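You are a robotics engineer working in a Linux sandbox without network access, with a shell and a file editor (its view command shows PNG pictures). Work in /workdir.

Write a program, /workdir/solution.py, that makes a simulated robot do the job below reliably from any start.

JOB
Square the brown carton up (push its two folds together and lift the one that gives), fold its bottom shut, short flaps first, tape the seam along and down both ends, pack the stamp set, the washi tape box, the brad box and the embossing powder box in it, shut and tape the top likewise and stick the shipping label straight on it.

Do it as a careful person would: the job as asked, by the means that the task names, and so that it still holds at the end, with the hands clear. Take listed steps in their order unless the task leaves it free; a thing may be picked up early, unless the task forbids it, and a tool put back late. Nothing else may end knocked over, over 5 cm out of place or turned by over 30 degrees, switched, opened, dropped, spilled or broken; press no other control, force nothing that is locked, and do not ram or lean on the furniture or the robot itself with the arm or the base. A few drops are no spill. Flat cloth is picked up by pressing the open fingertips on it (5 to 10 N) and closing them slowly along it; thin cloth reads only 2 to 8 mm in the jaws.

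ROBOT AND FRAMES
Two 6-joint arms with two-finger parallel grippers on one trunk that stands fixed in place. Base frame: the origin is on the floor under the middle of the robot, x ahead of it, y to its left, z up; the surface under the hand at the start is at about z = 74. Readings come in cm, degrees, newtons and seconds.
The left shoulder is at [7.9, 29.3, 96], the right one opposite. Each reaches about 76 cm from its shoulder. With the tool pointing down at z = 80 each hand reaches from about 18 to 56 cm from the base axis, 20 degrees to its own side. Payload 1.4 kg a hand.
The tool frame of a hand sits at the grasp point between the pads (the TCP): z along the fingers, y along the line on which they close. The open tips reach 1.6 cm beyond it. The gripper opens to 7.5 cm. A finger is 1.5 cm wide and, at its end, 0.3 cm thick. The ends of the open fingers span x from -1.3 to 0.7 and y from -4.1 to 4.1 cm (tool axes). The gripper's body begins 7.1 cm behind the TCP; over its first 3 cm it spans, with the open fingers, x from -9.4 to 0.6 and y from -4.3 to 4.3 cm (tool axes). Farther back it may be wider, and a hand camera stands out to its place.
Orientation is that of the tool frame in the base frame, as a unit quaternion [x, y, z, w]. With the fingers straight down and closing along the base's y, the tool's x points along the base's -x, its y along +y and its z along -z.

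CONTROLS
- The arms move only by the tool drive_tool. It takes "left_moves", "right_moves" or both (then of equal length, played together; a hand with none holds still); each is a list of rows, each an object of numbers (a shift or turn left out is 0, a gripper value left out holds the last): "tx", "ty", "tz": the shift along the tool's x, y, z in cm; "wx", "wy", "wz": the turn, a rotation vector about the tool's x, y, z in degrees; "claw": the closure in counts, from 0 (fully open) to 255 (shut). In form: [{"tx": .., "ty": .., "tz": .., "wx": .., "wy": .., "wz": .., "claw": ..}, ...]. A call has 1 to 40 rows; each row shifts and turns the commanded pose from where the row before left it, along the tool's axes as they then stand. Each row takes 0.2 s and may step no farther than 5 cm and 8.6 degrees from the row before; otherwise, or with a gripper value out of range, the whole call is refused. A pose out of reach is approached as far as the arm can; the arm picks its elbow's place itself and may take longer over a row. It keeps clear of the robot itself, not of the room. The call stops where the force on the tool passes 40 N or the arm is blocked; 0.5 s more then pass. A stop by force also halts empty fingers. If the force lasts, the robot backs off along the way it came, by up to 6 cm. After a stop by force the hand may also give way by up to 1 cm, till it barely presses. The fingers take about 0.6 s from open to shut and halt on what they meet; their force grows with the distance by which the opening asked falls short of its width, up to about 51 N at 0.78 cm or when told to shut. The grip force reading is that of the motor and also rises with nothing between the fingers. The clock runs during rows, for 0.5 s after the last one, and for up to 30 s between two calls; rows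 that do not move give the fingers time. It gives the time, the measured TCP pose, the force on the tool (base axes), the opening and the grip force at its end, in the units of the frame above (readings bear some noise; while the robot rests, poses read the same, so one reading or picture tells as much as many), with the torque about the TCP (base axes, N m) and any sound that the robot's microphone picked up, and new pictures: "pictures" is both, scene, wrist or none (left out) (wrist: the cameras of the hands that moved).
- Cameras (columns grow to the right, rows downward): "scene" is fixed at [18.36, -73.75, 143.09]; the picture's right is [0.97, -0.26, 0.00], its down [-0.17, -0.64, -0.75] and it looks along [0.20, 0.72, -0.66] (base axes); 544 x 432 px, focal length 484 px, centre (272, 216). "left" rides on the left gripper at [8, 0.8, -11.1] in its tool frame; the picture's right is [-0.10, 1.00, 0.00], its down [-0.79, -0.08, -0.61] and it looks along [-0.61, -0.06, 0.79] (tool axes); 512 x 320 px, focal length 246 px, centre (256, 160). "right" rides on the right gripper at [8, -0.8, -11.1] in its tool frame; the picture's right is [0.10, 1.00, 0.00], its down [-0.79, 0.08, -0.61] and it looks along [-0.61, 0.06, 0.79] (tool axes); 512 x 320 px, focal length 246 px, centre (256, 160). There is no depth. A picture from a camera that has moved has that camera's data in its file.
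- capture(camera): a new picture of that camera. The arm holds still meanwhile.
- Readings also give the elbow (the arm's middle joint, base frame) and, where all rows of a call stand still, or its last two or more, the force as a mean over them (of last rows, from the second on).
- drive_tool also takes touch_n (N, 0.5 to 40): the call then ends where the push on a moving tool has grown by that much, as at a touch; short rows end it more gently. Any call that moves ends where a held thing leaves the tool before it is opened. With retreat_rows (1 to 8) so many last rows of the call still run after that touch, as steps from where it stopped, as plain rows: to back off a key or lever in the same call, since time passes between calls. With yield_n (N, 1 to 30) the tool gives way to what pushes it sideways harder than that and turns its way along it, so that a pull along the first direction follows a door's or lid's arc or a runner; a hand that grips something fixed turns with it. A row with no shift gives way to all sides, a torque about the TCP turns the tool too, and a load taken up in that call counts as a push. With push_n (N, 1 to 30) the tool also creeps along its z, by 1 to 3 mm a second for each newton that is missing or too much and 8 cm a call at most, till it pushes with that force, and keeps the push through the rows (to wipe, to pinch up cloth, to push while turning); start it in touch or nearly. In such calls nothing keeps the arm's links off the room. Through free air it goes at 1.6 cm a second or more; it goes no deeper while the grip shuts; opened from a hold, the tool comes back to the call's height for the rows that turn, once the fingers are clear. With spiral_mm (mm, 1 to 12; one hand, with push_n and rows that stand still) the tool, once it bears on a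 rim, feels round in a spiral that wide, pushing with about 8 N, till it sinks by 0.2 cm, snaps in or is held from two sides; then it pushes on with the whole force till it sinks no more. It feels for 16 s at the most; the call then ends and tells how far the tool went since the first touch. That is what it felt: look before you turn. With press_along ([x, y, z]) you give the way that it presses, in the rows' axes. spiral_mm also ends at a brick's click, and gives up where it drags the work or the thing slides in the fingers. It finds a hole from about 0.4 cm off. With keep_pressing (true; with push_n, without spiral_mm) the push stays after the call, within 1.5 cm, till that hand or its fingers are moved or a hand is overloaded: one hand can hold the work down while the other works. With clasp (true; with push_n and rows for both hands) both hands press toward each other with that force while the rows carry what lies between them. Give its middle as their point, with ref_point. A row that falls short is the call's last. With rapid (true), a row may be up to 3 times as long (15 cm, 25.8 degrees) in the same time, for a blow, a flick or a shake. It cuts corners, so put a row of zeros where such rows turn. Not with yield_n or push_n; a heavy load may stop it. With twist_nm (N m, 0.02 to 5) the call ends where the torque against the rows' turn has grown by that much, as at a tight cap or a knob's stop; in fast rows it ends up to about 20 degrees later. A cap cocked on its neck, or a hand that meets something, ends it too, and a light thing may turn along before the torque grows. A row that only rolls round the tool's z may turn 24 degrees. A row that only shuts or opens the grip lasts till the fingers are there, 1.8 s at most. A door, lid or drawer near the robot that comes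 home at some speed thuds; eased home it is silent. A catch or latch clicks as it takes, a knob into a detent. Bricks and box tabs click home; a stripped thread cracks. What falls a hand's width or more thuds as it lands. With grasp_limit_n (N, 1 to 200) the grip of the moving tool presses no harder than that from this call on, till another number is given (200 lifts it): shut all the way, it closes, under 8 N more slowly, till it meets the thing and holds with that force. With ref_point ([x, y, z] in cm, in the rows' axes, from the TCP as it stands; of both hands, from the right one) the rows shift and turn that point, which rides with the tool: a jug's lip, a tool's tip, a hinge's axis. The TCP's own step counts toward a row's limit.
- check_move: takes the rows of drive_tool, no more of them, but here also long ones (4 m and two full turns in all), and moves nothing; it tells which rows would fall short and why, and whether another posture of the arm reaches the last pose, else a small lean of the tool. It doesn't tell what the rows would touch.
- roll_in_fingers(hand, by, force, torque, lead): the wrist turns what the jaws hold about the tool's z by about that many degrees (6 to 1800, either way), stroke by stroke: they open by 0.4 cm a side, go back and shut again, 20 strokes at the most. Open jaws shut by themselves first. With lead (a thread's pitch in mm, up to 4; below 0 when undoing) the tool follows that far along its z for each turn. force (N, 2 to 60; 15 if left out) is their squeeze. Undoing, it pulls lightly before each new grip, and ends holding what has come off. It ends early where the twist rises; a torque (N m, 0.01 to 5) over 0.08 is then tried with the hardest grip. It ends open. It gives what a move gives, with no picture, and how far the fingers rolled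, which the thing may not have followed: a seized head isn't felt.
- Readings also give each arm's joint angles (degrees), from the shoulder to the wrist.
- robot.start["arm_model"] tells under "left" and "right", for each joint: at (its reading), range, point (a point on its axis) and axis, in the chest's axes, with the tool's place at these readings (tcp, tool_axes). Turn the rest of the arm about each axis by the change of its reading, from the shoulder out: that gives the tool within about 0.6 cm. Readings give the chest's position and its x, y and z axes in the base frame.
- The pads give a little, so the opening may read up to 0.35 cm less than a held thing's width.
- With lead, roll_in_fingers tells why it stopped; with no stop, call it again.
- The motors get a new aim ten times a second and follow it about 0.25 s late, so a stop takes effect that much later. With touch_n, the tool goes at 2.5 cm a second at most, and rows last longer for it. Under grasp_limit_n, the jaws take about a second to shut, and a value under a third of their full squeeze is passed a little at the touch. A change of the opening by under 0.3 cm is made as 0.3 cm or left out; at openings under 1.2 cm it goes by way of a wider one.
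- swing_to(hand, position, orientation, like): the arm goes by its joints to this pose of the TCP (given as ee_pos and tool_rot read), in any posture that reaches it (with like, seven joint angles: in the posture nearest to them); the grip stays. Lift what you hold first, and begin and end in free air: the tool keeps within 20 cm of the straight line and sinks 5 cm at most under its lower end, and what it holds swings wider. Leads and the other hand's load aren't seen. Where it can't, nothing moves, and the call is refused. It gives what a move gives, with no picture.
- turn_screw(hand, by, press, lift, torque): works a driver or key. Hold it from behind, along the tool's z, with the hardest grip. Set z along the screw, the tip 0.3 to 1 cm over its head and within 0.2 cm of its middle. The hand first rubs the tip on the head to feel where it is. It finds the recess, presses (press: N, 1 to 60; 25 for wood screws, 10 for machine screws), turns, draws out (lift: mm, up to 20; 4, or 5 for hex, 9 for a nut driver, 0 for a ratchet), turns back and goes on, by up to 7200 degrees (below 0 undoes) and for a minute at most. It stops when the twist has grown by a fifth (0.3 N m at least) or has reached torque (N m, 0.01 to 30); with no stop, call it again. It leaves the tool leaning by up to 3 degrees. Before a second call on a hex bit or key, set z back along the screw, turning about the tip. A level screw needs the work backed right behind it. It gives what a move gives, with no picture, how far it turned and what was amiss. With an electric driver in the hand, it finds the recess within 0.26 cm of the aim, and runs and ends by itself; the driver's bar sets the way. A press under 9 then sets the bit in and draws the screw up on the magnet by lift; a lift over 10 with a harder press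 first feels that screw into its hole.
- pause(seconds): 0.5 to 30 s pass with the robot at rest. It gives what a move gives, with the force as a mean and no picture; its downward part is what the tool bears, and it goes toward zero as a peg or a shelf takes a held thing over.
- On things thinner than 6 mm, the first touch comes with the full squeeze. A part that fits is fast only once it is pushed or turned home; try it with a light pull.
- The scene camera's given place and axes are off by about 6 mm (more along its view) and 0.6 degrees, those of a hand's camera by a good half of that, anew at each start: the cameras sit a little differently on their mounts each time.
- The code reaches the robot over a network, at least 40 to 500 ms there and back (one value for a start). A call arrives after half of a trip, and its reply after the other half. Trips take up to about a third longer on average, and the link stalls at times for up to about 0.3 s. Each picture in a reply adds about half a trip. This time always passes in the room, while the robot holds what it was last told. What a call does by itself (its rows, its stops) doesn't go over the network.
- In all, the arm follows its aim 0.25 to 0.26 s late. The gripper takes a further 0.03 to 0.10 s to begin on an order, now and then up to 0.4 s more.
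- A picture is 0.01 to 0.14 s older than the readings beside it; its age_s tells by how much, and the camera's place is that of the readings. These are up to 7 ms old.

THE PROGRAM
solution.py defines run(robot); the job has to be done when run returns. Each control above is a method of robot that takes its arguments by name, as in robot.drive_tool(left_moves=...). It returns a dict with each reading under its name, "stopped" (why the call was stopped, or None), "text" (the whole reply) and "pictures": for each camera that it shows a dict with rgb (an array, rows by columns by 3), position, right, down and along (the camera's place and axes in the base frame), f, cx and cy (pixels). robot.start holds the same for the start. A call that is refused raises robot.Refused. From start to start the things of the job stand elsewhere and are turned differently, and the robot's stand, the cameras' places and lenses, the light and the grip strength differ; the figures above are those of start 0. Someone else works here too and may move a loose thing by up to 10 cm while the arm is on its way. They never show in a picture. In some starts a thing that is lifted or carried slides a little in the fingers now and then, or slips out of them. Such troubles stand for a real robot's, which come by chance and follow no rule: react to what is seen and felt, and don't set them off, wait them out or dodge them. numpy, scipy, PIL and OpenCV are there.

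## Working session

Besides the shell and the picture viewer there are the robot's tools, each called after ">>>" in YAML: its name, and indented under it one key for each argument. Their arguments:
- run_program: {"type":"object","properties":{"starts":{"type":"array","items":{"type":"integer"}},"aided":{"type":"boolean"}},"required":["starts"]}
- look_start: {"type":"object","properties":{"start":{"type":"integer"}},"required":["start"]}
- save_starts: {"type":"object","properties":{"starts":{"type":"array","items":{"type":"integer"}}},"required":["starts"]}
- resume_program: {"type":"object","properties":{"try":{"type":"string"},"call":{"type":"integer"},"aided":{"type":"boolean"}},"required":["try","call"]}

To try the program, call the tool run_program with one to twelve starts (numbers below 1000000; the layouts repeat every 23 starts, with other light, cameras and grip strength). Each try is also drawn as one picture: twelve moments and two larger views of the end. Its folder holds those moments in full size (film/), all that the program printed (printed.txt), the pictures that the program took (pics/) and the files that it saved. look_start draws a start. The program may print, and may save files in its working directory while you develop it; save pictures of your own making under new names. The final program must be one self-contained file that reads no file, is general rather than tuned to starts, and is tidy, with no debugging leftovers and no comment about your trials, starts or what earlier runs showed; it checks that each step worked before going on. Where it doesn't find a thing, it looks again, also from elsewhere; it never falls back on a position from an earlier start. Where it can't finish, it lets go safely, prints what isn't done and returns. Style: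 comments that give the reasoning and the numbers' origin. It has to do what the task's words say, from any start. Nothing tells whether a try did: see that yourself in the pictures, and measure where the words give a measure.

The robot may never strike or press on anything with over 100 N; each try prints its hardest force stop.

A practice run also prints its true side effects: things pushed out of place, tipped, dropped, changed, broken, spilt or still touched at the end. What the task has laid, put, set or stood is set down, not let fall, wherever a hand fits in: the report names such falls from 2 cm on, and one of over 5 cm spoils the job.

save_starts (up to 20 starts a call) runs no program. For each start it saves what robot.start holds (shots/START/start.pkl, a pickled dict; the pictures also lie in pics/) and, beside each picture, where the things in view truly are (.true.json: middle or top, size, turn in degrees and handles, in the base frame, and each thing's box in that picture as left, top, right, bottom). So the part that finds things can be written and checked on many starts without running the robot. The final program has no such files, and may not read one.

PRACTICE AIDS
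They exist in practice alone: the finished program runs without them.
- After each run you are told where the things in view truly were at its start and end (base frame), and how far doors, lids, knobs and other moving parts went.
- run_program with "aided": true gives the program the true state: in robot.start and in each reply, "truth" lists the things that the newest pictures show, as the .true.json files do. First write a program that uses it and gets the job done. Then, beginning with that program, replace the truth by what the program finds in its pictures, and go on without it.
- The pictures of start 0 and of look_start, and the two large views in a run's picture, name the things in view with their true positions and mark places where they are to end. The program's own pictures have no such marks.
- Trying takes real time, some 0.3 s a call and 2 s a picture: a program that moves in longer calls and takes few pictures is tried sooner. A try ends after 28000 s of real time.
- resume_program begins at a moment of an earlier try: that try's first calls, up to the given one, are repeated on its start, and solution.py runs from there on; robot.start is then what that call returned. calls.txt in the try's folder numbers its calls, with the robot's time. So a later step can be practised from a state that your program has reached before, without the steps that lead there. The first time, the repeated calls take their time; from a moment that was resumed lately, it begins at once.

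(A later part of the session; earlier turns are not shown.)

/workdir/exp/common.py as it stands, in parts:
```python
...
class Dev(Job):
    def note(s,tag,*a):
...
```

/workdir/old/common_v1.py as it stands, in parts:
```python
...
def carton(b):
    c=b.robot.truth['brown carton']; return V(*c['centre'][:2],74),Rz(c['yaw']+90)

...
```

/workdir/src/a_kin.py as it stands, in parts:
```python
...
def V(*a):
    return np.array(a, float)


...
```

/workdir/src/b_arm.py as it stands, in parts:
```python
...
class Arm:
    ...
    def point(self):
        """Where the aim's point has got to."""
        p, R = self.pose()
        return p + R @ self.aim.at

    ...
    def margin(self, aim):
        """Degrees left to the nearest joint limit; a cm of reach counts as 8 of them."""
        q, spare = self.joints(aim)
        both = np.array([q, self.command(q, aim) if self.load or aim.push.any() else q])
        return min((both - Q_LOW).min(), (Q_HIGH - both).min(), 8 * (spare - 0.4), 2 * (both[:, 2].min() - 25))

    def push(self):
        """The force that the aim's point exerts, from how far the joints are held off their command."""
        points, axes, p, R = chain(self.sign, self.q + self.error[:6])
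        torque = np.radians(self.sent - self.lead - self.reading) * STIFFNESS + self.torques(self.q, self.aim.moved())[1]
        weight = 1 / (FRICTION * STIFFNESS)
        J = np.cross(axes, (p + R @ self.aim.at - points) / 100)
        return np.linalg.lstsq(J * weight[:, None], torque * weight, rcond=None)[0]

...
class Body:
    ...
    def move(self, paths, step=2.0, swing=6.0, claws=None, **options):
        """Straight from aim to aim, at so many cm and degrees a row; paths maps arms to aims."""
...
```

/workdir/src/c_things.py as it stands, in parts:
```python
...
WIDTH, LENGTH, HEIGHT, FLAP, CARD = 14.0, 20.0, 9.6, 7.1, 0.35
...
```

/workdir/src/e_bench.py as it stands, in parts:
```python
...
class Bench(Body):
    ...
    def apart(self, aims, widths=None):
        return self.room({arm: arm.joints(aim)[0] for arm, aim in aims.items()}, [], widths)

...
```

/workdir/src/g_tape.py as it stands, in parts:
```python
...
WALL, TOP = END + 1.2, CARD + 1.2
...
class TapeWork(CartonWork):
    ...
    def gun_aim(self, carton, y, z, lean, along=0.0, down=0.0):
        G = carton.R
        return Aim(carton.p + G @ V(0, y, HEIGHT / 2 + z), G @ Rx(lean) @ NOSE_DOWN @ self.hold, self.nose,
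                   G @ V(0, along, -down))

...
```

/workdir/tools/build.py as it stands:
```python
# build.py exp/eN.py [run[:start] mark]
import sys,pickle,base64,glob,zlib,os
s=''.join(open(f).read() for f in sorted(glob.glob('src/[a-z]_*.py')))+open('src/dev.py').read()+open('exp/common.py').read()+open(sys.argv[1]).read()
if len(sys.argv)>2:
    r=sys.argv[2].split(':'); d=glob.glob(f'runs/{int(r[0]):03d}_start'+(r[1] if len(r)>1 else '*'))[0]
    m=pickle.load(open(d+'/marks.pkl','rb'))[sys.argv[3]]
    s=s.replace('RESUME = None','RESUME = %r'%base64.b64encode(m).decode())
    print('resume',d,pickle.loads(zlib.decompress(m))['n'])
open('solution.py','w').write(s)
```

View /workdir/v/a.png

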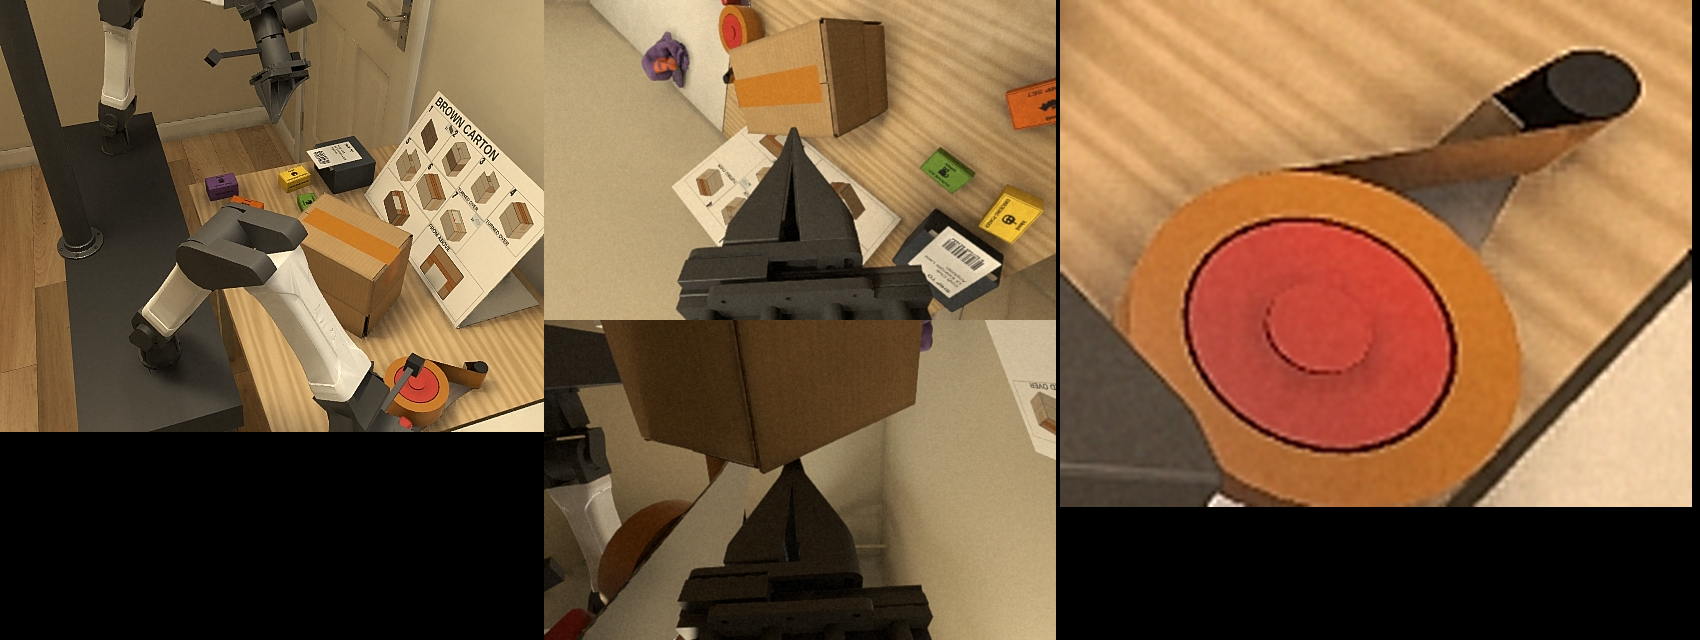

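```bash
cd /workdir && cat > exp/e24.py <<'EOF'
def main(b):
    left,right=b.arms; carton=b.carton
    def at(): return carton.R.T@(right.point()-carton.p)-V(0,0,HEIGHT/2)
    def roll(keys,step=.5):
        for key in keys:
            b.move({right: b.gun_aim(carton, *key)}, step=step, swing=3)
            b.note("roll", key, at(),carton.R.T@right.push())
    roll([(8,TOP+.5,-45,1,4),(9.5,TOP+.5,-55,1,3.5)])
    y=10
    while at()[2]>.8 and y<15:
        roll([(y,TOP,-55,.5,3)],.3); y+=.7
    roll([(12,-.5,-55,-2,0),(12,-1,-55,-4,0),(12,-3,-55,-6,1),(12,-6,-55,-6,1)],.3)
    for psi in (-68,-80,-90):
        print(psi,right.margin(b.gun_aim(carton,WALL,0,psi)),b.apart({right:b.gun_aim(carton,WALL+1,-5,psi),left:left.aim}))
        roll([(13,-3,psi+5),(12.5,-.5,psi),(12.3,-.5,psi,-5),(12.3,-6,psi,-5,1)])
EOF
python tools/build.py exp/e24.py 70 mid
```

```text
resume runs/070_start13 262
```

>>> resume_program:
  try: "070_start13"
  call: 262
  aided: true

```text
start 13: the program ran to its end; ended at 564 s after 24 calls; force stops 0; side effects: order box back bottom is still touched; tape gun is still touched; picture: runs/071_start13/film.png
truly, at the start (base frame, cm): brown carton middle [36.8, -6.3, 74.2], turned -91.0 degrees; stamp set middle [31.6, 10.8, 75.5], turned -42.0 degrees; brown carton inside top [32.6, -6.2, 81.3], turned -91.0 degrees; washi tape box middle [28.4, 20.3, 75.9], turned 1.0 degrees; brad box middle [46.5, 8.0, 75.2], turned 86.0 degrees; embossing powder box middle [46.3, 18.0, 75.7], turned 12.0 degrees; shipping label middle [56.2, 17.2, 81.5], turned -87.0 degrees; brown carton left bottom flap middle [28.9, -3.1, 74.8], turned to 0.0 degrees (shut 90.0, open 0.0); brown carton front bottom flap middle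 [28.4, -6.1, 74.2], turned to 0.0 degrees (shut 90.0, open 0.0); brown carton back bottom flap middle [28.1, -20.1, 75.1], turned to 0.0 degrees (shut 90.0, open 0.0); brown carton left wall middle [36.9, -3.3, 74.8], turned to 2.0 degrees (shut 90.0, open 0.0); brown carton right bottom flap middle [28.4, -23.1, 74.4], turned to -0.0 degrees (shut 90.0, open 0.0); brown carton back wall middle [36.5, -20.3, 75.1], turned to 178.0 degrees (shut 90.0, open 0.0); brown carton right wall middle [36.4, -23.3, 74.4], turned to 2.0 degrees (shut 90.0, open 0.0); brown carton left top flap middle [44.9, -3.5, 74.8], turned to 0.0 degrees (shut 90.0, open 0.0); brown carton front top flap middle [45.2, -6.5, 74.2], turned to 0.0 degrees (shut 90.0, open 0.0)
truly, at the end (base frame, cm): brown carton middle [39.7, -23.9, 85.9], turned -51.0 degrees; stamp set middle [31.6, 11.0, 75.5], turned -40.0 degrees; brown carton inside top [45.3, -19.4, 90.1], turned -51.0 degrees; washi tape box middle [28.4, 20.3, 75.9], turned 1.0 degrees; brad box middle [46.5, 8.0, 75.2], turned 86.0 degrees; embossing powder box middle [46.3, 18.0, 75.7], turned 12.0 degrees; shipping label middle [56.2, 17.2, 81.5], turned -87.0 degrees; brown carton left bottom flap middle [41.2, -14.2, 89.9], turned to 96.1 degrees (shut 90.0, open 0.0); red tape gun middle [29.2, 0.9, 92.7], turned -57.0 degrees; brown carton left wall middle [38.9, -11.4, 85.9], turned to 90.5 degrees (shut 90.0, open 0.0); brown carton back bottom flap middle [48.1, -17.1, 90.7], turned to 90.6 degrees (shut 90.0, open 0.0); brown carton back wall middle [50.8, -14.8, 85.9], turned to 89.5 degrees (shut 90.0, open 0.0); brown carton front bottom flap middle [42.5, -21.7, 90.7], turned to 90.8 degrees (shut 90.0, open 0.0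); brown carton right bottom flap middle [49.4, -24.6, 89.7], turned to 99.3 degrees (shut 90.0, open 0.0); brown carton right wall middle [51.7, -27.3, 85.9], turned to 90.5 degrees (shut 90.0, open 0.0); brown carton front top flap middle [39.7, -24.0, 77.5], turned to -0.3 degrees (shut 90.0, open 0.0)
truly, parts that move: brown carton left bottom flap turns from 90 (shut) to 0 (open) degrees: 0 at the start, 0 to 96.9 on the way, 96.1 at the end; brown carton front bottom flap turns from 90 (shut) to 0 (open) degrees: 0 at the start, 0 to 90.9 on the way, 90.8 at the end; brown carton back bottom flap turns from 90 (shut) to 0 (open) degrees: 0 at the start, 0 to 90.6 on the way, 90.6 at the end; brown carton left wall turns from 90 (shut) to 0 (open) degrees: 2 at the start, 2 to 90.6 on the way, 90.5 at the end; brown carton right bottom flap turns from 90 (shut) to 0 (open) degrees: -0 at the start, -0 to 99.4 on the way, 99.3 at the end; brown carton back wall turns from 90 (shut) to 0 (open) degrees: 178 at the start, 89.4 to 178 on the way, 89.5 at the end; brown carton right wall turns from 90 (shut) to 0 (open) degrees: 2 at the start, 2 to 90.6 on the way, 90.5 at the end; brown carton left top flap turns from 90 (shut) to 0 (open) degrees: 0 at the start, 0 to 1 on the way, 0.9 at the end
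   >>#0 ['heard: rip, rip']
   >>#263 ['heard: rip, rip']
#263 roll (8 2.0 -45 1 4) [0.3 8.3 1.8] [-1.8 2.3 -1.3] 
#264 roll (9.5 2.0 -55 1 3.5) [0.3 9.9 1.7] [-1.2 1.9 -1.8] 
   >>#265 ['heard: rip']
#265 roll (10 1.5 -55 0.5 3) [0.2 10.0 1.5] [-1.2 1.6 -2.0] 
#266 roll (10.7 1.5 -55 0.5 3) [0.2 10.9 1.4] [-0.5 0.6 -2.6] 
#267 roll (11.4 1.5 -55 0.5 3) [0.2 12.3 0.0] [-1.1 1.0 0.2] 
#268 roll (12 -0.5 -55 -2 0) [0.5 12.2 -0.1] [-1.3 -1.5 -0.1] 
   >>#269 ['heard: rip']
#269 roll (12 -1 -55 -4 0) [0.6 12.2 -0.4] [-1.5 -3.4 -0.2] 
   >>#270 ['heard: rip']
#270 roll (12 -3 -55 -6 1) [-0.7 10.5 -2.4] [-1.2 -3.8 -0.6] 
   >>#271 ['heard: rip']
#271 roll (12 -6 -55 -6 1) [-0.7 10.5 -5.3] [-1.0 -3.9 -0.7] 
-68 23.38052987605593 0.6600497838534203
#272 roll (13 -3 -63) [0.3 13.1 -2.9] [-1.1 1.0 0.8] 
#273 roll (12.5 -0.5 -68) [0.0 12.4 -0.5] [-0.4 0.9 1.0] 
#274 roll (12.3 -0.5 -68 -5) [-2.7 8.8 1.5] [-0.2 0.7 0.2] 
#275 roll (12.3 -6 -68 -5 1) [-4.4 6.9 0.5] [-0.8 0.7 -7.2] 
-80 19.446688649658086 -0.6056353351828112
#276 roll (13 -3 -75) [0.2 12.9 -2.6] [-0.8 0.3 -0.6] 
#277 roll (12.5 -0.5 -80) [0.1 12.5 -0.3] [-0.4 1.1 0.5] 
#278 roll (12.3 -0.5 -80 -5) [-2.5 9.6 1.1] [-0.2 0.6 -0.2] 
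#279 roll (12.3 -6 -80 -5 1) [-2.5 9.5 -0.1] [-0.9 -1.8 -7.7] 
-90 18.655600037808256 -1.0975456210399264
   >>#280 ['heard: rip']
#280 roll (13 -3 -85) [-0.0 12.9 -2.8] [-0.4 1.0 0.3] 
#281 roll (12.5 -0.5 -90) [0.0 12.5 -0.5] [-0.2 0.9 0.5] 
#282 roll (12.3 -0.5 -90 -5) [-2.6 10.1 0.1] [0.1 0.5 0.0] 
   >>#283 ["right hand out of reach, approached as far as the arm can: row 9 (row 9: the arm would meet the robot's body; short by 0.5 cm and 0.0 degrees)", 'the right forearm leant on something, up to 20 N', 'heard: rip']
,psi+5),(12.5,-.5,psi),(12.3,-.5,psi,-5),(12.3,-6,psi,-5,1)])
    ~~~~^^^^^^^^^^^^^^^^^^^^^^^^^^^^^^^^^^^^^^^^^^^^^^^^^^^^^^^^^^^^^^^^^^^^^
  File "solution.py", line 2189, in roll
    b.move({right: b.gun_aim(carton, *key)}, step=step, swing=3)
    ~~~~~~^^^^^^^^^^^^^^^^^^^^^^^^^^^^^^^^^^^^^^^^^^^^^^^^^^^^^^
  File "solution.py", line 367, in move
    self.send(commands, claws, **options)
    ~~~~~~~~~^^^^^^^^^^^^^^^^^^^^^^^^^^^^
  File "solution.py", line 330, in send
    self.play(poses, claws, **options)
    ~~~~~~~~~^^^^^^^^^^^^^^^^^^^^^^^^^
  File "solution.py", line 351, in play
    raise Stopped(reply["stopped"] or "a pose is out of reach")
<run_path>.Stopped: a pose is out of reach
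```

```bash
cd /workdir && wc -l src/*.py exp/common.py tools/*.py
```

```text
   154 src/a_kin.py
   142 src/arm0.py
   320 src/b_arm.py
   124 src/c_things.py
   274 src/d_see.py
    78 src/dev.py
   357 src/e_bench.py
   406 src/f_carton.py
   234 src/g_tape.py
   157 src/h_pack.py
    45 src/i_job.py
   119 src/kin.py
    34 exp/common.py
     9 tools/build.py
    11 tools/cls.py
     9 tools/crop.py
    32 tools/dry.py
    22 tools/fitkin.py
    16 tools/layouts.py
    53 tools/lib.py
    33 tools/maps.py
    13 tools/mont.py
    16 tools/rect.py
    18 tools/stiff.py
    50 tools/truecam.py
    76 tools/world.py
  2802 total
```

```bash
cd /workdir && cat src/a_kin.py src/b_arm.py
```

```text
import contextlib
import functools
import itertools
import math

import cv2
import numpy as np
from scipy.optimize import least_squares
from scipy.sparse.csgraph import dijkstra
from scipy.spatial.distance import cdist
from scipy.spatial.transform import Rotation

X, Y, Z = np.eye(3)
O = np.zeros(3)
SIDES = ("left", "right")
TABLE = 74.0


class Trouble(Exception):
    """A step did not work."""


class Stopped(Trouble):
    """The robot cut a move short."""


# ------------------------------------------------------------------ geometry


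def V(*a):
    return np.array(a, float)


def norm(v):
    return float(np.linalg.norm(v))


def unit(v):
    return np.asarray(v, float) / np.linalg.norm(v)


def cos(deg):
    return np.cos(np.radians(deg))


def sin(deg):
    return np.sin(np.radians(deg))


def wrap(deg, period=360.0):
    return (deg + period / 2) % period - period / 2


def turn(v):
    """The matrix of a rotation vector in degrees."""
    return cv2.Rodrigues(np.radians(np.asarray(v, float)))[0]


def rotvec(R):
    return np.degrees(Rotation.from_matrix(R).as_rotvec())


def Rx(deg):
    c, s = math.cos(math.radians(deg)), math.sin(math.radians(deg))
    return np.array([[1, 0, 0], [0, c, -s], [0, s, c]])


def Ry(deg):
    c, s = math.cos(math.radians(deg)), math.sin(math.radians(deg))
    return np.array([[c, 0, s], [0, 1, 0], [-s, 0, c]])


def Rz(deg):
    c, s = math.cos(math.radians(deg)), math.sin(math.radians(deg))
    return np.array([[c, -s, 0], [s, c, 0], [0, 0, 1]])


def heading(R):
    """The angle of the axes about the vertical, taken from their y."""
    return math.degrees(math.atan2(-R[0, 1], R[1, 1]))


def frame(z, x):
    """Axes with z as given and x as near to the given one as can be."""
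    z = unit(z)
    x = unit(x - (x @ z) * z)
    return np.column_stack([x, np.cross(z, x), z])


CUBE = np.array(list(itertools.product((-0.5, 0.5), repeat=3)))


class Box:
    def __init__(self, centre, R, size):
        self.centre, self.R, self.size = np.asarray(centre, float), R, np.asarray(size, float)

    def corners(self):
        return self.centre + (CUBE * self.size) @ self.R.T

    def distance(self, points):
        """Signed distance of the points from the box."""
        d = np.abs((points - self.centre) @ self.R) - self.size / 2
        return np.linalg.norm(np.maximum(d, 0), axis=-1) + np.minimum(d.max(-1), 0)


# ---------------------------------------------------------------- kinematics

# Link lengths and joint ranges are those of robot.start["arm_model"]; its third joint is fixed.
UPPER, FORE, FORE_UP, WRIST, HAND, TIP_OFF = 26.4, 24.5, 6.0, 7.4, 16.63, 4.4
Q_LOW, Q_HIGH = V(-148, -88, 2, -88, 2, -118), V(173, 118, 175, 88, 178, 118)
DOWN = np.diag([-1.0, 1.0, -1.0])  # fingers down, camera toward the robot


def shoulder(sign):
    return V(6, 30 * sign, 96)


def chain(sign, q):
    """A point on each joint's axis, the axes, and the tool pose; sign is +1 for the left arm."""
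    R1 = Rz(-sign * q[0])
    p2 = shoulder(sign) + 2 * R1[:, 0]
    p3 = p2 + UPPER * (R1 @ Ry(q[1]))[:, 2]
    p4 = p3 + R1 @ Ry(q[1] + q[2] - 90) @ V(FORE, 0, FORE_UP)
    R4 = R1 @ Ry(q[1] + q[2] + q[3] - 180)
    p5 = p4 - WRIST * R4[:, 2]
    R5 = R4 @ Rx(sign * (q[4] - 90))
    R6 = R5 @ Rz(sign * q[5])
    points = np.array([shoulder(sign), p2, p3, p4, p5, p5])
    axes = np.array([-sign * Z, R1[:, 1], R1[:, 1], R1[:, 1], sign * R4[:, 0], sign * R5[:, 2]])
    return points, axes, p5 + R6 @ V(-TIP_OFF, 0, -HAND), R6 @ DOWN


def forward(sign, q):
    return chain(sign, q)[2:]


def inverse(sign, p, R):
    """Joint angles (elbow up) for a tool pose, and how many cm the wrist could reach farther."""
    w = p - HAND * R[:, 2] - TIP_OFF * R[:, 0] - shoulder(sign)
    yaw = math.atan2(w[1], w[0])
    M = Rz(-math.degrees(yaw)) @ R @ DOWN
    side = math.asin(max(-1.0, min(1.0, -M[1, 2])))
    pitch = math.atan2(M[0, 2], M[2, 2])
    roll = math.atan2(M[1, 0], M[1, 1])
    r = math.hypot(w[0], w[1]) - 2 + WRIST * math.sin(pitch)
    h = w[2] + WRIST * math.cos(pitch)
    fore, d = math.hypot(FORE, FORE_UP), math.hypot(r, h)
    bend = math.acos(max(-1.0, min(1.0, (d * d - UPPER**2 - fore**2) / (2 * UPPER * fore))))
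    q2 = math.atan2(r, h) - math.atan2(fore * math.sin(bend), UPPER + fore * math.cos(bend))
    q3 = bend + math.atan2(FORE_UP, FORE)
    q4 = (pitch - q2 - q3) % (2 * math.pi) - math.pi
    return np.degrees([-sign * yaw, q2, q3, q4, sign * side + math.pi / 2, sign * roll]), UPPER + fore - d


# ---------------------------------------------------------------------- arms

TIP = V(-0.3, 0, 1.6)  # the middle of the shut fingertips, in tool axes
STIFFNESS = V(80, 80, 80, 10, 10, 10)  # N m per radian: joint deflection against the force read
FLEX = V(0, 0.08, 0.05, 0.75, 1, 1)  # degrees per N m that the readings miss: pictures against readings
FRICTION = V(0.22, 0.55, 0.5, 0.4, 0.5, 0.4)  # degrees by which each joint rests short of its aim
# The finger's outline as the hand cameras show it: z, the x of its slanted edge, its thickness.
FINGER = ((1.6, -1.3, 0.3), (0, -1.9, 0.5), (-1.5, -3.0, 0.9), (-3, -4.5, 1.5), (-4.3, -6.7, 2.1),
          (-5.3, -9.4, 2.3), (-6.7, -9.4, 2.3))


# The robot's own stand: its platform, its post and the two arm bases.
STAND = [Box((-4, 0, 80), np.eye(3), (40, 88, 12)), Box((-3, 0, 125), np.eye(3), (14, 14, 80)),
         Box((6, 30, 91), np.eye(3), (13, 12, 12)), Box((6, -30, 91), np.eye(3), (13, 12, 12))]


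@functools.lru_cache(maxsize=None)
def hand_shape(width):
    """The hand as balls (x, y, z, radius) in tool axes: fingers, rail, motor, camera."""
    balls = []
    for z, back, thick in FINGER:
        for x in np.linspace(0.6, back, 2 + int(-back / 1.6)):
            balls += [(x, s * (width / 2 + y), z, 0) for s in (1, -1) for y in (0, thick)]
    balls += [(x, y, -8, 0.9) for x in (-8.5, -6.5, -4.4, -2.3, -0.3) for y in (-3.4, -1.2, 1.2, 3.4)]
    balls += [(-TIP_OFF, 0, z, 3.1) for z in (-10.5, -13, -15.5, -18)]
    balls += [(x, 0, -11.7, 0.9) for x in (0.5, 2.5, 4.5, 6.5)] + [(8.8, 0, -11.9, 2.2)]
    return np.array(balls)


TIP_BALLS = 28  # the first so many of them are the last 3 cm of the fingers


def clearance(balls, boxes):
    if not len(boxes):
        return 99.0
    R, centre, size = (np.array([getattr(box, k) for box in boxes]) for k in ("R", "centre", "size"))
    d = np.abs((balls[:, :3] - centre[:, None]) @ R) - size[:, None] / 2
    outside = np.maximum(d, 0)
    deepest = np.maximum(np.maximum(d[..., 0], d[..., 1]), d[..., 2])
    return (np.sqrt(np.einsum("ijk,ijk->ij", outside, outside)) + np.minimum(deepest, 0) - balls[:, 3]).min()


def separation(a, b):
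    return (cdist(a[:, :3], b[:, :3]) - a[:, 3:] - b[:, 3]).min()


class Aim:
    """What a hand is to do: bring its point `at` to p, with axes R, and exert `push` there."""

    def __init__(self, p, R, at=TIP, push=O):
        self.p, self.R, self.at, self.push = np.asarray(p, float), R, at, push

    def pose(self):
        return self.p - self.R @ self.at, self.R

    def moved(self, shift=O, push=O):
        return Aim(self.p + shift, self.R, self.at, push)

    def toward(self, other, share):
        p = self.p + self.R @ (other.at - self.at)
        R = self.R @ turn(share * rotvec(self.R.T @ other.R))
        return Aim(p + share * (other.p - p), R, other.at, self.push + share * (other.push - self.push))


class Arm:
    """One arm: its calibration, its readings, and the command that it holds."""

    def __init__(self, side, reading):
        self.side, self.sign = side, 1 if side == "left" else -1
        self.error = np.zeros(18)  # joint zeros, base turn and shift, camera turn and shift
        self.load = None  # (weight, centre of mass in tool axes) of what it carries
        self.cargo = np.zeros((0, 4))  # the same thing as balls in tool axes
        self.aim = Aim(O, DOWN)
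        self.read(reading)
        self.rest()

    def read(self, reading):
        self.reading = np.array(reading[self.side + "_joint angles"])[[0, 1, 3, 4, 5, 6]]
        self.width = reading[self.side + "_grip_width"]
        self.q = self.reading + FLEX * sum(self.torques(self.reading, self.aim))

    def rest(self):
        """Take the present place as the command, as the robot does after a stop."""
        self.sent, self.lead = self.reading.copy(), np.zeros(6)
        self.aim = Aim(*self.pose(), at=O)

    def torques(self, q, aim):
        """The joint torques from the arm's own weight, and from the load and the aim's push."""
        points, axes, p, R = chain(self.sign, q + self.error[:6])

        def torque(place, force):
            return np.cross(axes, (place - points) / 100) @ force

        links = torque((points[2] + 2.5 * points[3]) / 3.5, -14 * Z) * (np.arange(6) < 3)
        outside = torque(p + R @ aim.at, -aim.push)
        if self.load:
            outside += torque(p + R @ self.load[1], -self.load[0] * Z)
        return links + torque(p + R @ V(-3.5, 0, -12), -8 * Z), outside

    def command(self, q, aim):
        """The motors bear the arm's own weight, but yield to anything more."""
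        own, outside = self.torques(q, aim)
        return q - FLEX * (own + outside) - np.degrees(outside / STIFFNESS)

    def to_world(self, p, R=None, error=None):
        error = self.error if error is None else error
        B, s = turn(error[6:9]), shoulder(self.sign)
        p = s + (p - s) @ B.T + error[9:12]
        return p if R is None else (p, B @ R)

    def pose(self, q=None, error=None):
        """Where the tool truly is at these joint readings."""
        error = self.error if error is None else error
        return self.to_world(*forward(self.sign, (self.q if q is None else q) + error[:6]), error)

    def point(self):
        """Where the aim's point has got to."""
        p, R = self.pose()
        return p + R @ self.aim.at

    def joints(self, aim):
        """The joint angles at which the tool is at the aim, and how many cm of reach are left."""
        B, s = turn(self.error[6:9]), shoulder(self.sign)
        p, R = aim.pose()
        q, spare = inverse(self.sign, s + B.T @ (p - s - self.error[9:12]), B.T @ R)
        return q - self.error[:6], spare

    def margin(self, aim):
        """Degrees left to the nearest joint limit; a cm of reach counts as 8 of them."""
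        q, spare = self.joints(aim)
        both = np.array([q, self.command(q, aim) if self.load or aim.push.any() else q])
        return min((both - Q_LOW).min(), (Q_HIGH - both).min(), 8 * (spare - 0.4), 2 * (both[:, 2].min() - 25))

    def push(self):
        """The force that the aim's point exerts, from how far the joints are held off their command."""
        points, axes, p, R = chain(self.sign, self.q + self.error[:6])
        torque = np.radians(self.sent - self.lead - self.reading) * STIFFNESS + self.torques(self.q, self.aim.moved())[1]
        weight = 1 / (FRICTION * STIFFNESS)
        J = np.cross(axes, (p + R @ self.aim.at - points) / 100)
        return np.linalg.lstsq(J * weight[:, None], torque * weight, rcond=None)[0]

    def balls(self, q=None, width=None, true=True, cargo=None):
        """The hand, its cargo and the links as balls, where they truly are or where they are read."""
        q = (self.q if q is None else q) + true * self.error[:6]
        points, axes, p, R = chain(self.sign, q)
        hand = np.vstack([hand_shape(round(self.width if width is None else width, 1)),
                          self.cargo if cargo is None else cargo])
        share = np.linspace(0, 1, 7)[:, None]
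        links = np.vstack([points[1] + share[3:] * (points[2] - points[1]), points[2] + share * (points[3] - points[2]),
                           (points[3] + points[4]) / 2, points[4] + np.outer((5, 7.5), self.sign * axes[4])])
        centres = np.vstack([p + hand[:, :3] @ R.T, links])
        return np.c_[self.to_world(centres) if true else centres, np.r_[hand[:, 3], np.full(len(links), 3.7)]]


class Body:
    """Both arms, moved through drive_tool."""

    ROW = (4.0, 7.2)  # cm and degrees a row in free air, inside drive_tool's limits

    def __init__(self, robot):
        self.robot = robot
        self.left, self.right = self.arms = [Arm(side, robot.start) for side in SIDES]

    def other(self, arm):
        return self.right if arm is self.left else self.left

    def send(self, commands, claws=None, **options):
        """Play lists of joint commands, leading each joint by its friction."""
        poses = {}
        for arm, qs in commands.items():
            poses[arm] = [forward(arm.sign, arm.sent)]
            for q in np.clip(qs, Q_LOW + 1, Q_HIGH - 1):
                arm.lead = np.clip(arm.lead + q - (arm.sent - arm.lead), -FRICTION, FRICTION)
                arm.sent = q + arm.lead
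                poses[arm].append(forward(arm.sign, arm.sent))
        self.play(poses, claws, **options)

    def play(self, poses, claws=None, **options):
        rows = {arm: [] for arm in poses}
        for k in range(1, len(next(iter(poses.values())))):
            steps = {arm: (P[k - 1][1].T @ (P[k][0] - P[k - 1][0]), rotvec(P[k - 1][1].T @ P[k][1]))
                     for arm, P in poses.items()}
            n = max(math.ceil(max(norm(t) / 4.95, norm(w) / 8.55, 0.5)) for t, w in steps.values())
            for arm, (t, w) in steps.items():
                for i in range(n):
                    step = [*turn(-w * i / n) @ t / n, *w / n]
                    rows[arm].append(dict(zip(("tx", "ty", "tz", "wx", "wy", "wz"), map(float, step))))
        for arm, width in (claws or {}).items():
            rows[arm][0]["claw"] = round(255 * (1 - min(max(width, 0), 7.5) / 7.5))
        for k in range(0, len(next(iter(rows.values()))), 40):
            reply = self.robot.drive_tool(**{a.side + "_moves": r[k:k + 40] for a, r in rows.items()}, **options)
            for arm in self.arms:
                arm.read(reply)
            if reply["stopped"] or "short by" in reply["text"]:
                for arm in rows:
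                    arm.rest()
                raise Stopped(reply["stopped"] or "a pose is out of reach")

    def move(self, paths, step=2.0, swing=6.0, claws=None, **options):
        """Straight from aim to aim, at so many cm and degrees a row; paths maps arms to aims."""
        paths = {arm: p if isinstance(p, list) else [p] for arm, p in paths.items()}
        commands = {arm: [] for arm in paths}
        for k in range(len(next(iter(paths.values())))):
            n = 1
            for arm, path in paths.items():
                a, b = arm.aim.toward(path[k], 0), path[k]
                n = max(n, norm(b.p - a.p) / step, norm(rotvec(a.R.T @ b.R)) / swing, norm(b.push - a.push) / 1.5)
            n = math.ceil(n)
            for arm, path in paths.items():
                aims = [arm.aim.toward(path[k], (i + 1) / n) for i in range(n)]
                commands[arm] += [arm.command(arm.joints(a)[0], a) for a in aims]
                arm.aim = path[k]
        self.send(commands, claws, **options)

    def room(self, qs, boxes, widths=None):
        """The least gap between the arms in qs, at those readings, and the boxes, the stand and each other.

        The robot guards itself by its readings, while real contact goes by the true places: both count.
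        """
        shapes = [{arm: arm.balls(qs.get(arm), (widths or {}).get(arm), true) for arm in self.arms}
                  for true in (True, False)]
        return min(*(separation(*both.values()) for both in shapes),
                   *(clearance(shapes[0][arm], boxes) for arm in qs),
                   *(clearance(both[arm], STAND) for both in shapes for arm in qs))

    def way(self, start, goal, boxes, widths):
        """Joint waypoints for the arms in goal, round the boxes: a road map, checked as it is used."""
        arms, rng = list(goal), np.random.default_rng(0)
        levers = np.tile(V(45, 45, 40, 28, 22, 16), len(arms)) * np.pi / 180  # cm a degree, at the most

        def split(q):
            return dict(zip(arms, q.reshape(-1, 6)))

        def room(q):
            return self.room(split(q), boxes, widths)

        def free(a, b):
            n = math.ceil(norm((b - a) * levers) / 2.5) + 1
            return all(room(a + (b - a) * k) > need for k in rng.permutation(np.arange(1, n)) / n)

        nodes = [np.concatenate([qs[arm] for arm in arms]) for qs in (start, goal)]
        need = min(2.5, room(nodes[0]) - 0.4, room(nodes[1]) - 0.4)
        if free(*nodes):
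            return [goal]
        if len(arms) > 1:
            return None
        checked = {}
        for spread in (10, 18, 28, 40):
            for _ in range(60):
                q = nodes[0] + (nodes[1] - nodes[0]) * np.clip(rng.uniform(-0.4, 1.4), 0, 1)
                q = np.clip(q + spread * rng.normal(size=6), Q_LOW + 12, Q_HIGH - 12)
                if q[2] > 35 and abs(q[0]) < 95 and room(q) > 3:
                    nodes.append(q)
            cost = cdist(nodes * levers, nodes * levers) + 8
            for (i, j), ok in checked.items():
                cost[i, j] = cost[j, i] = cost[i, j] * ok
            for _ in range(80):
                before = dijkstra(cost, indices=1, return_predecessors=True)[1]
                route = [0]
                while route[-1] >= 0 and route[-1] != 1:
                    route.append(before[route[-1]])
                if route[-1] < 0:
                    break
                for i, j in zip(route, route[1:]):
                    if (i, j) not in checked:
                        checked[i, j] = free(nodes[i], nodes[j])
                    if not checked[i, j]:
                        cost[i, j] = cost[j, i] = 0
                        break
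                else:
                    return [split(nodes[i]) for i in route[1:]]
        return None

    def travel(self, aims, boxes, claws=None, pace=1.0):
        """Through free air to the aims: both arms at once where the way is straight, else in turn."""
        start = {arm: arm.q for arm in aims}
        goal = {arm: np.clip(arm.joints(aim)[0], Q_LOW + 1, Q_HIGH - 1) for arm, aim in aims.items()}
        widths = {arm: max(arm.width, width) for arm, width in (claws or {}).items()}
        waypoints = self.way(start, goal, boxes, widths)
        if waypoints is None:
            if len(aims) == 1:
                raise Trouble("no free way for the %s arm" % next(iter(aims)).side)
            for arm in sorted(aims, key=lambda a: -self.room({a: goal[a]}, [])):
                self.travel({arm: aims[arm]}, boxes, {a: w for a, w in (claws or {}).items() if a is arm}, pace)
            return
        commands = {arm: [] for arm in aims}
        for a, b in zip([start] + waypoints, waypoints):
            n = 0
            for arm in aims:
                P = [forward(arm.sign, a[arm] + (b[arm] - a[arm]) * k / 12) for k in range(13)]
                n = max(n, *(max(norm(p - o) / self.ROW[0], norm(rotvec(Q.T @ R)) / self.ROW[1])
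                             for (o, Q), (p, R) in zip(P, P[1:])))
            n = math.ceil(12 * n / pace + 0.01)
            for arm in aims:  # one row of rest at each waypoint keeps the arm from cutting the corner
                commands[arm] += [arm.command(a[arm] + (b[arm] - a[arm]) * min(1, (k + 1) / n), aims[arm])
                                  for k in range(n + 1)]
        for arm, aim in aims.items():
            arm.aim = aim
        self.send(commands, claws)

    def grip(self, claws, **options):
        self.play({arm: [forward(arm.sign, arm.sent)] * 2 for arm in claws}, claws, **options)

    def settle(self, *arms, within=0.2):
        """Work off what friction has left between the aims and the readings, in free air."""
        for _ in range(3):
            poses = {}
            for arm in arms:
                if norm(arm.point() - arm.aim.p) > within:
                    q = arm.joints(arm.aim)[0]
                    miss, before = q - arm.q, forward(arm.sign, arm.sent)
                    back = (miss * arm.lead < 0) & (np.abs(miss) > 0.2)
                    arm.lead = np.clip(np.where(back, np.sign(miss) * FRICTION, arm.lead + miss), -2.5, 2.5)
                    arm.sent = arm.command(q, arm.aim) + arm.lead
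                    poses[arm] = [before, forward(arm.sign, arm.sent)]
            if not poses:
                return
            self.play(poses)
```

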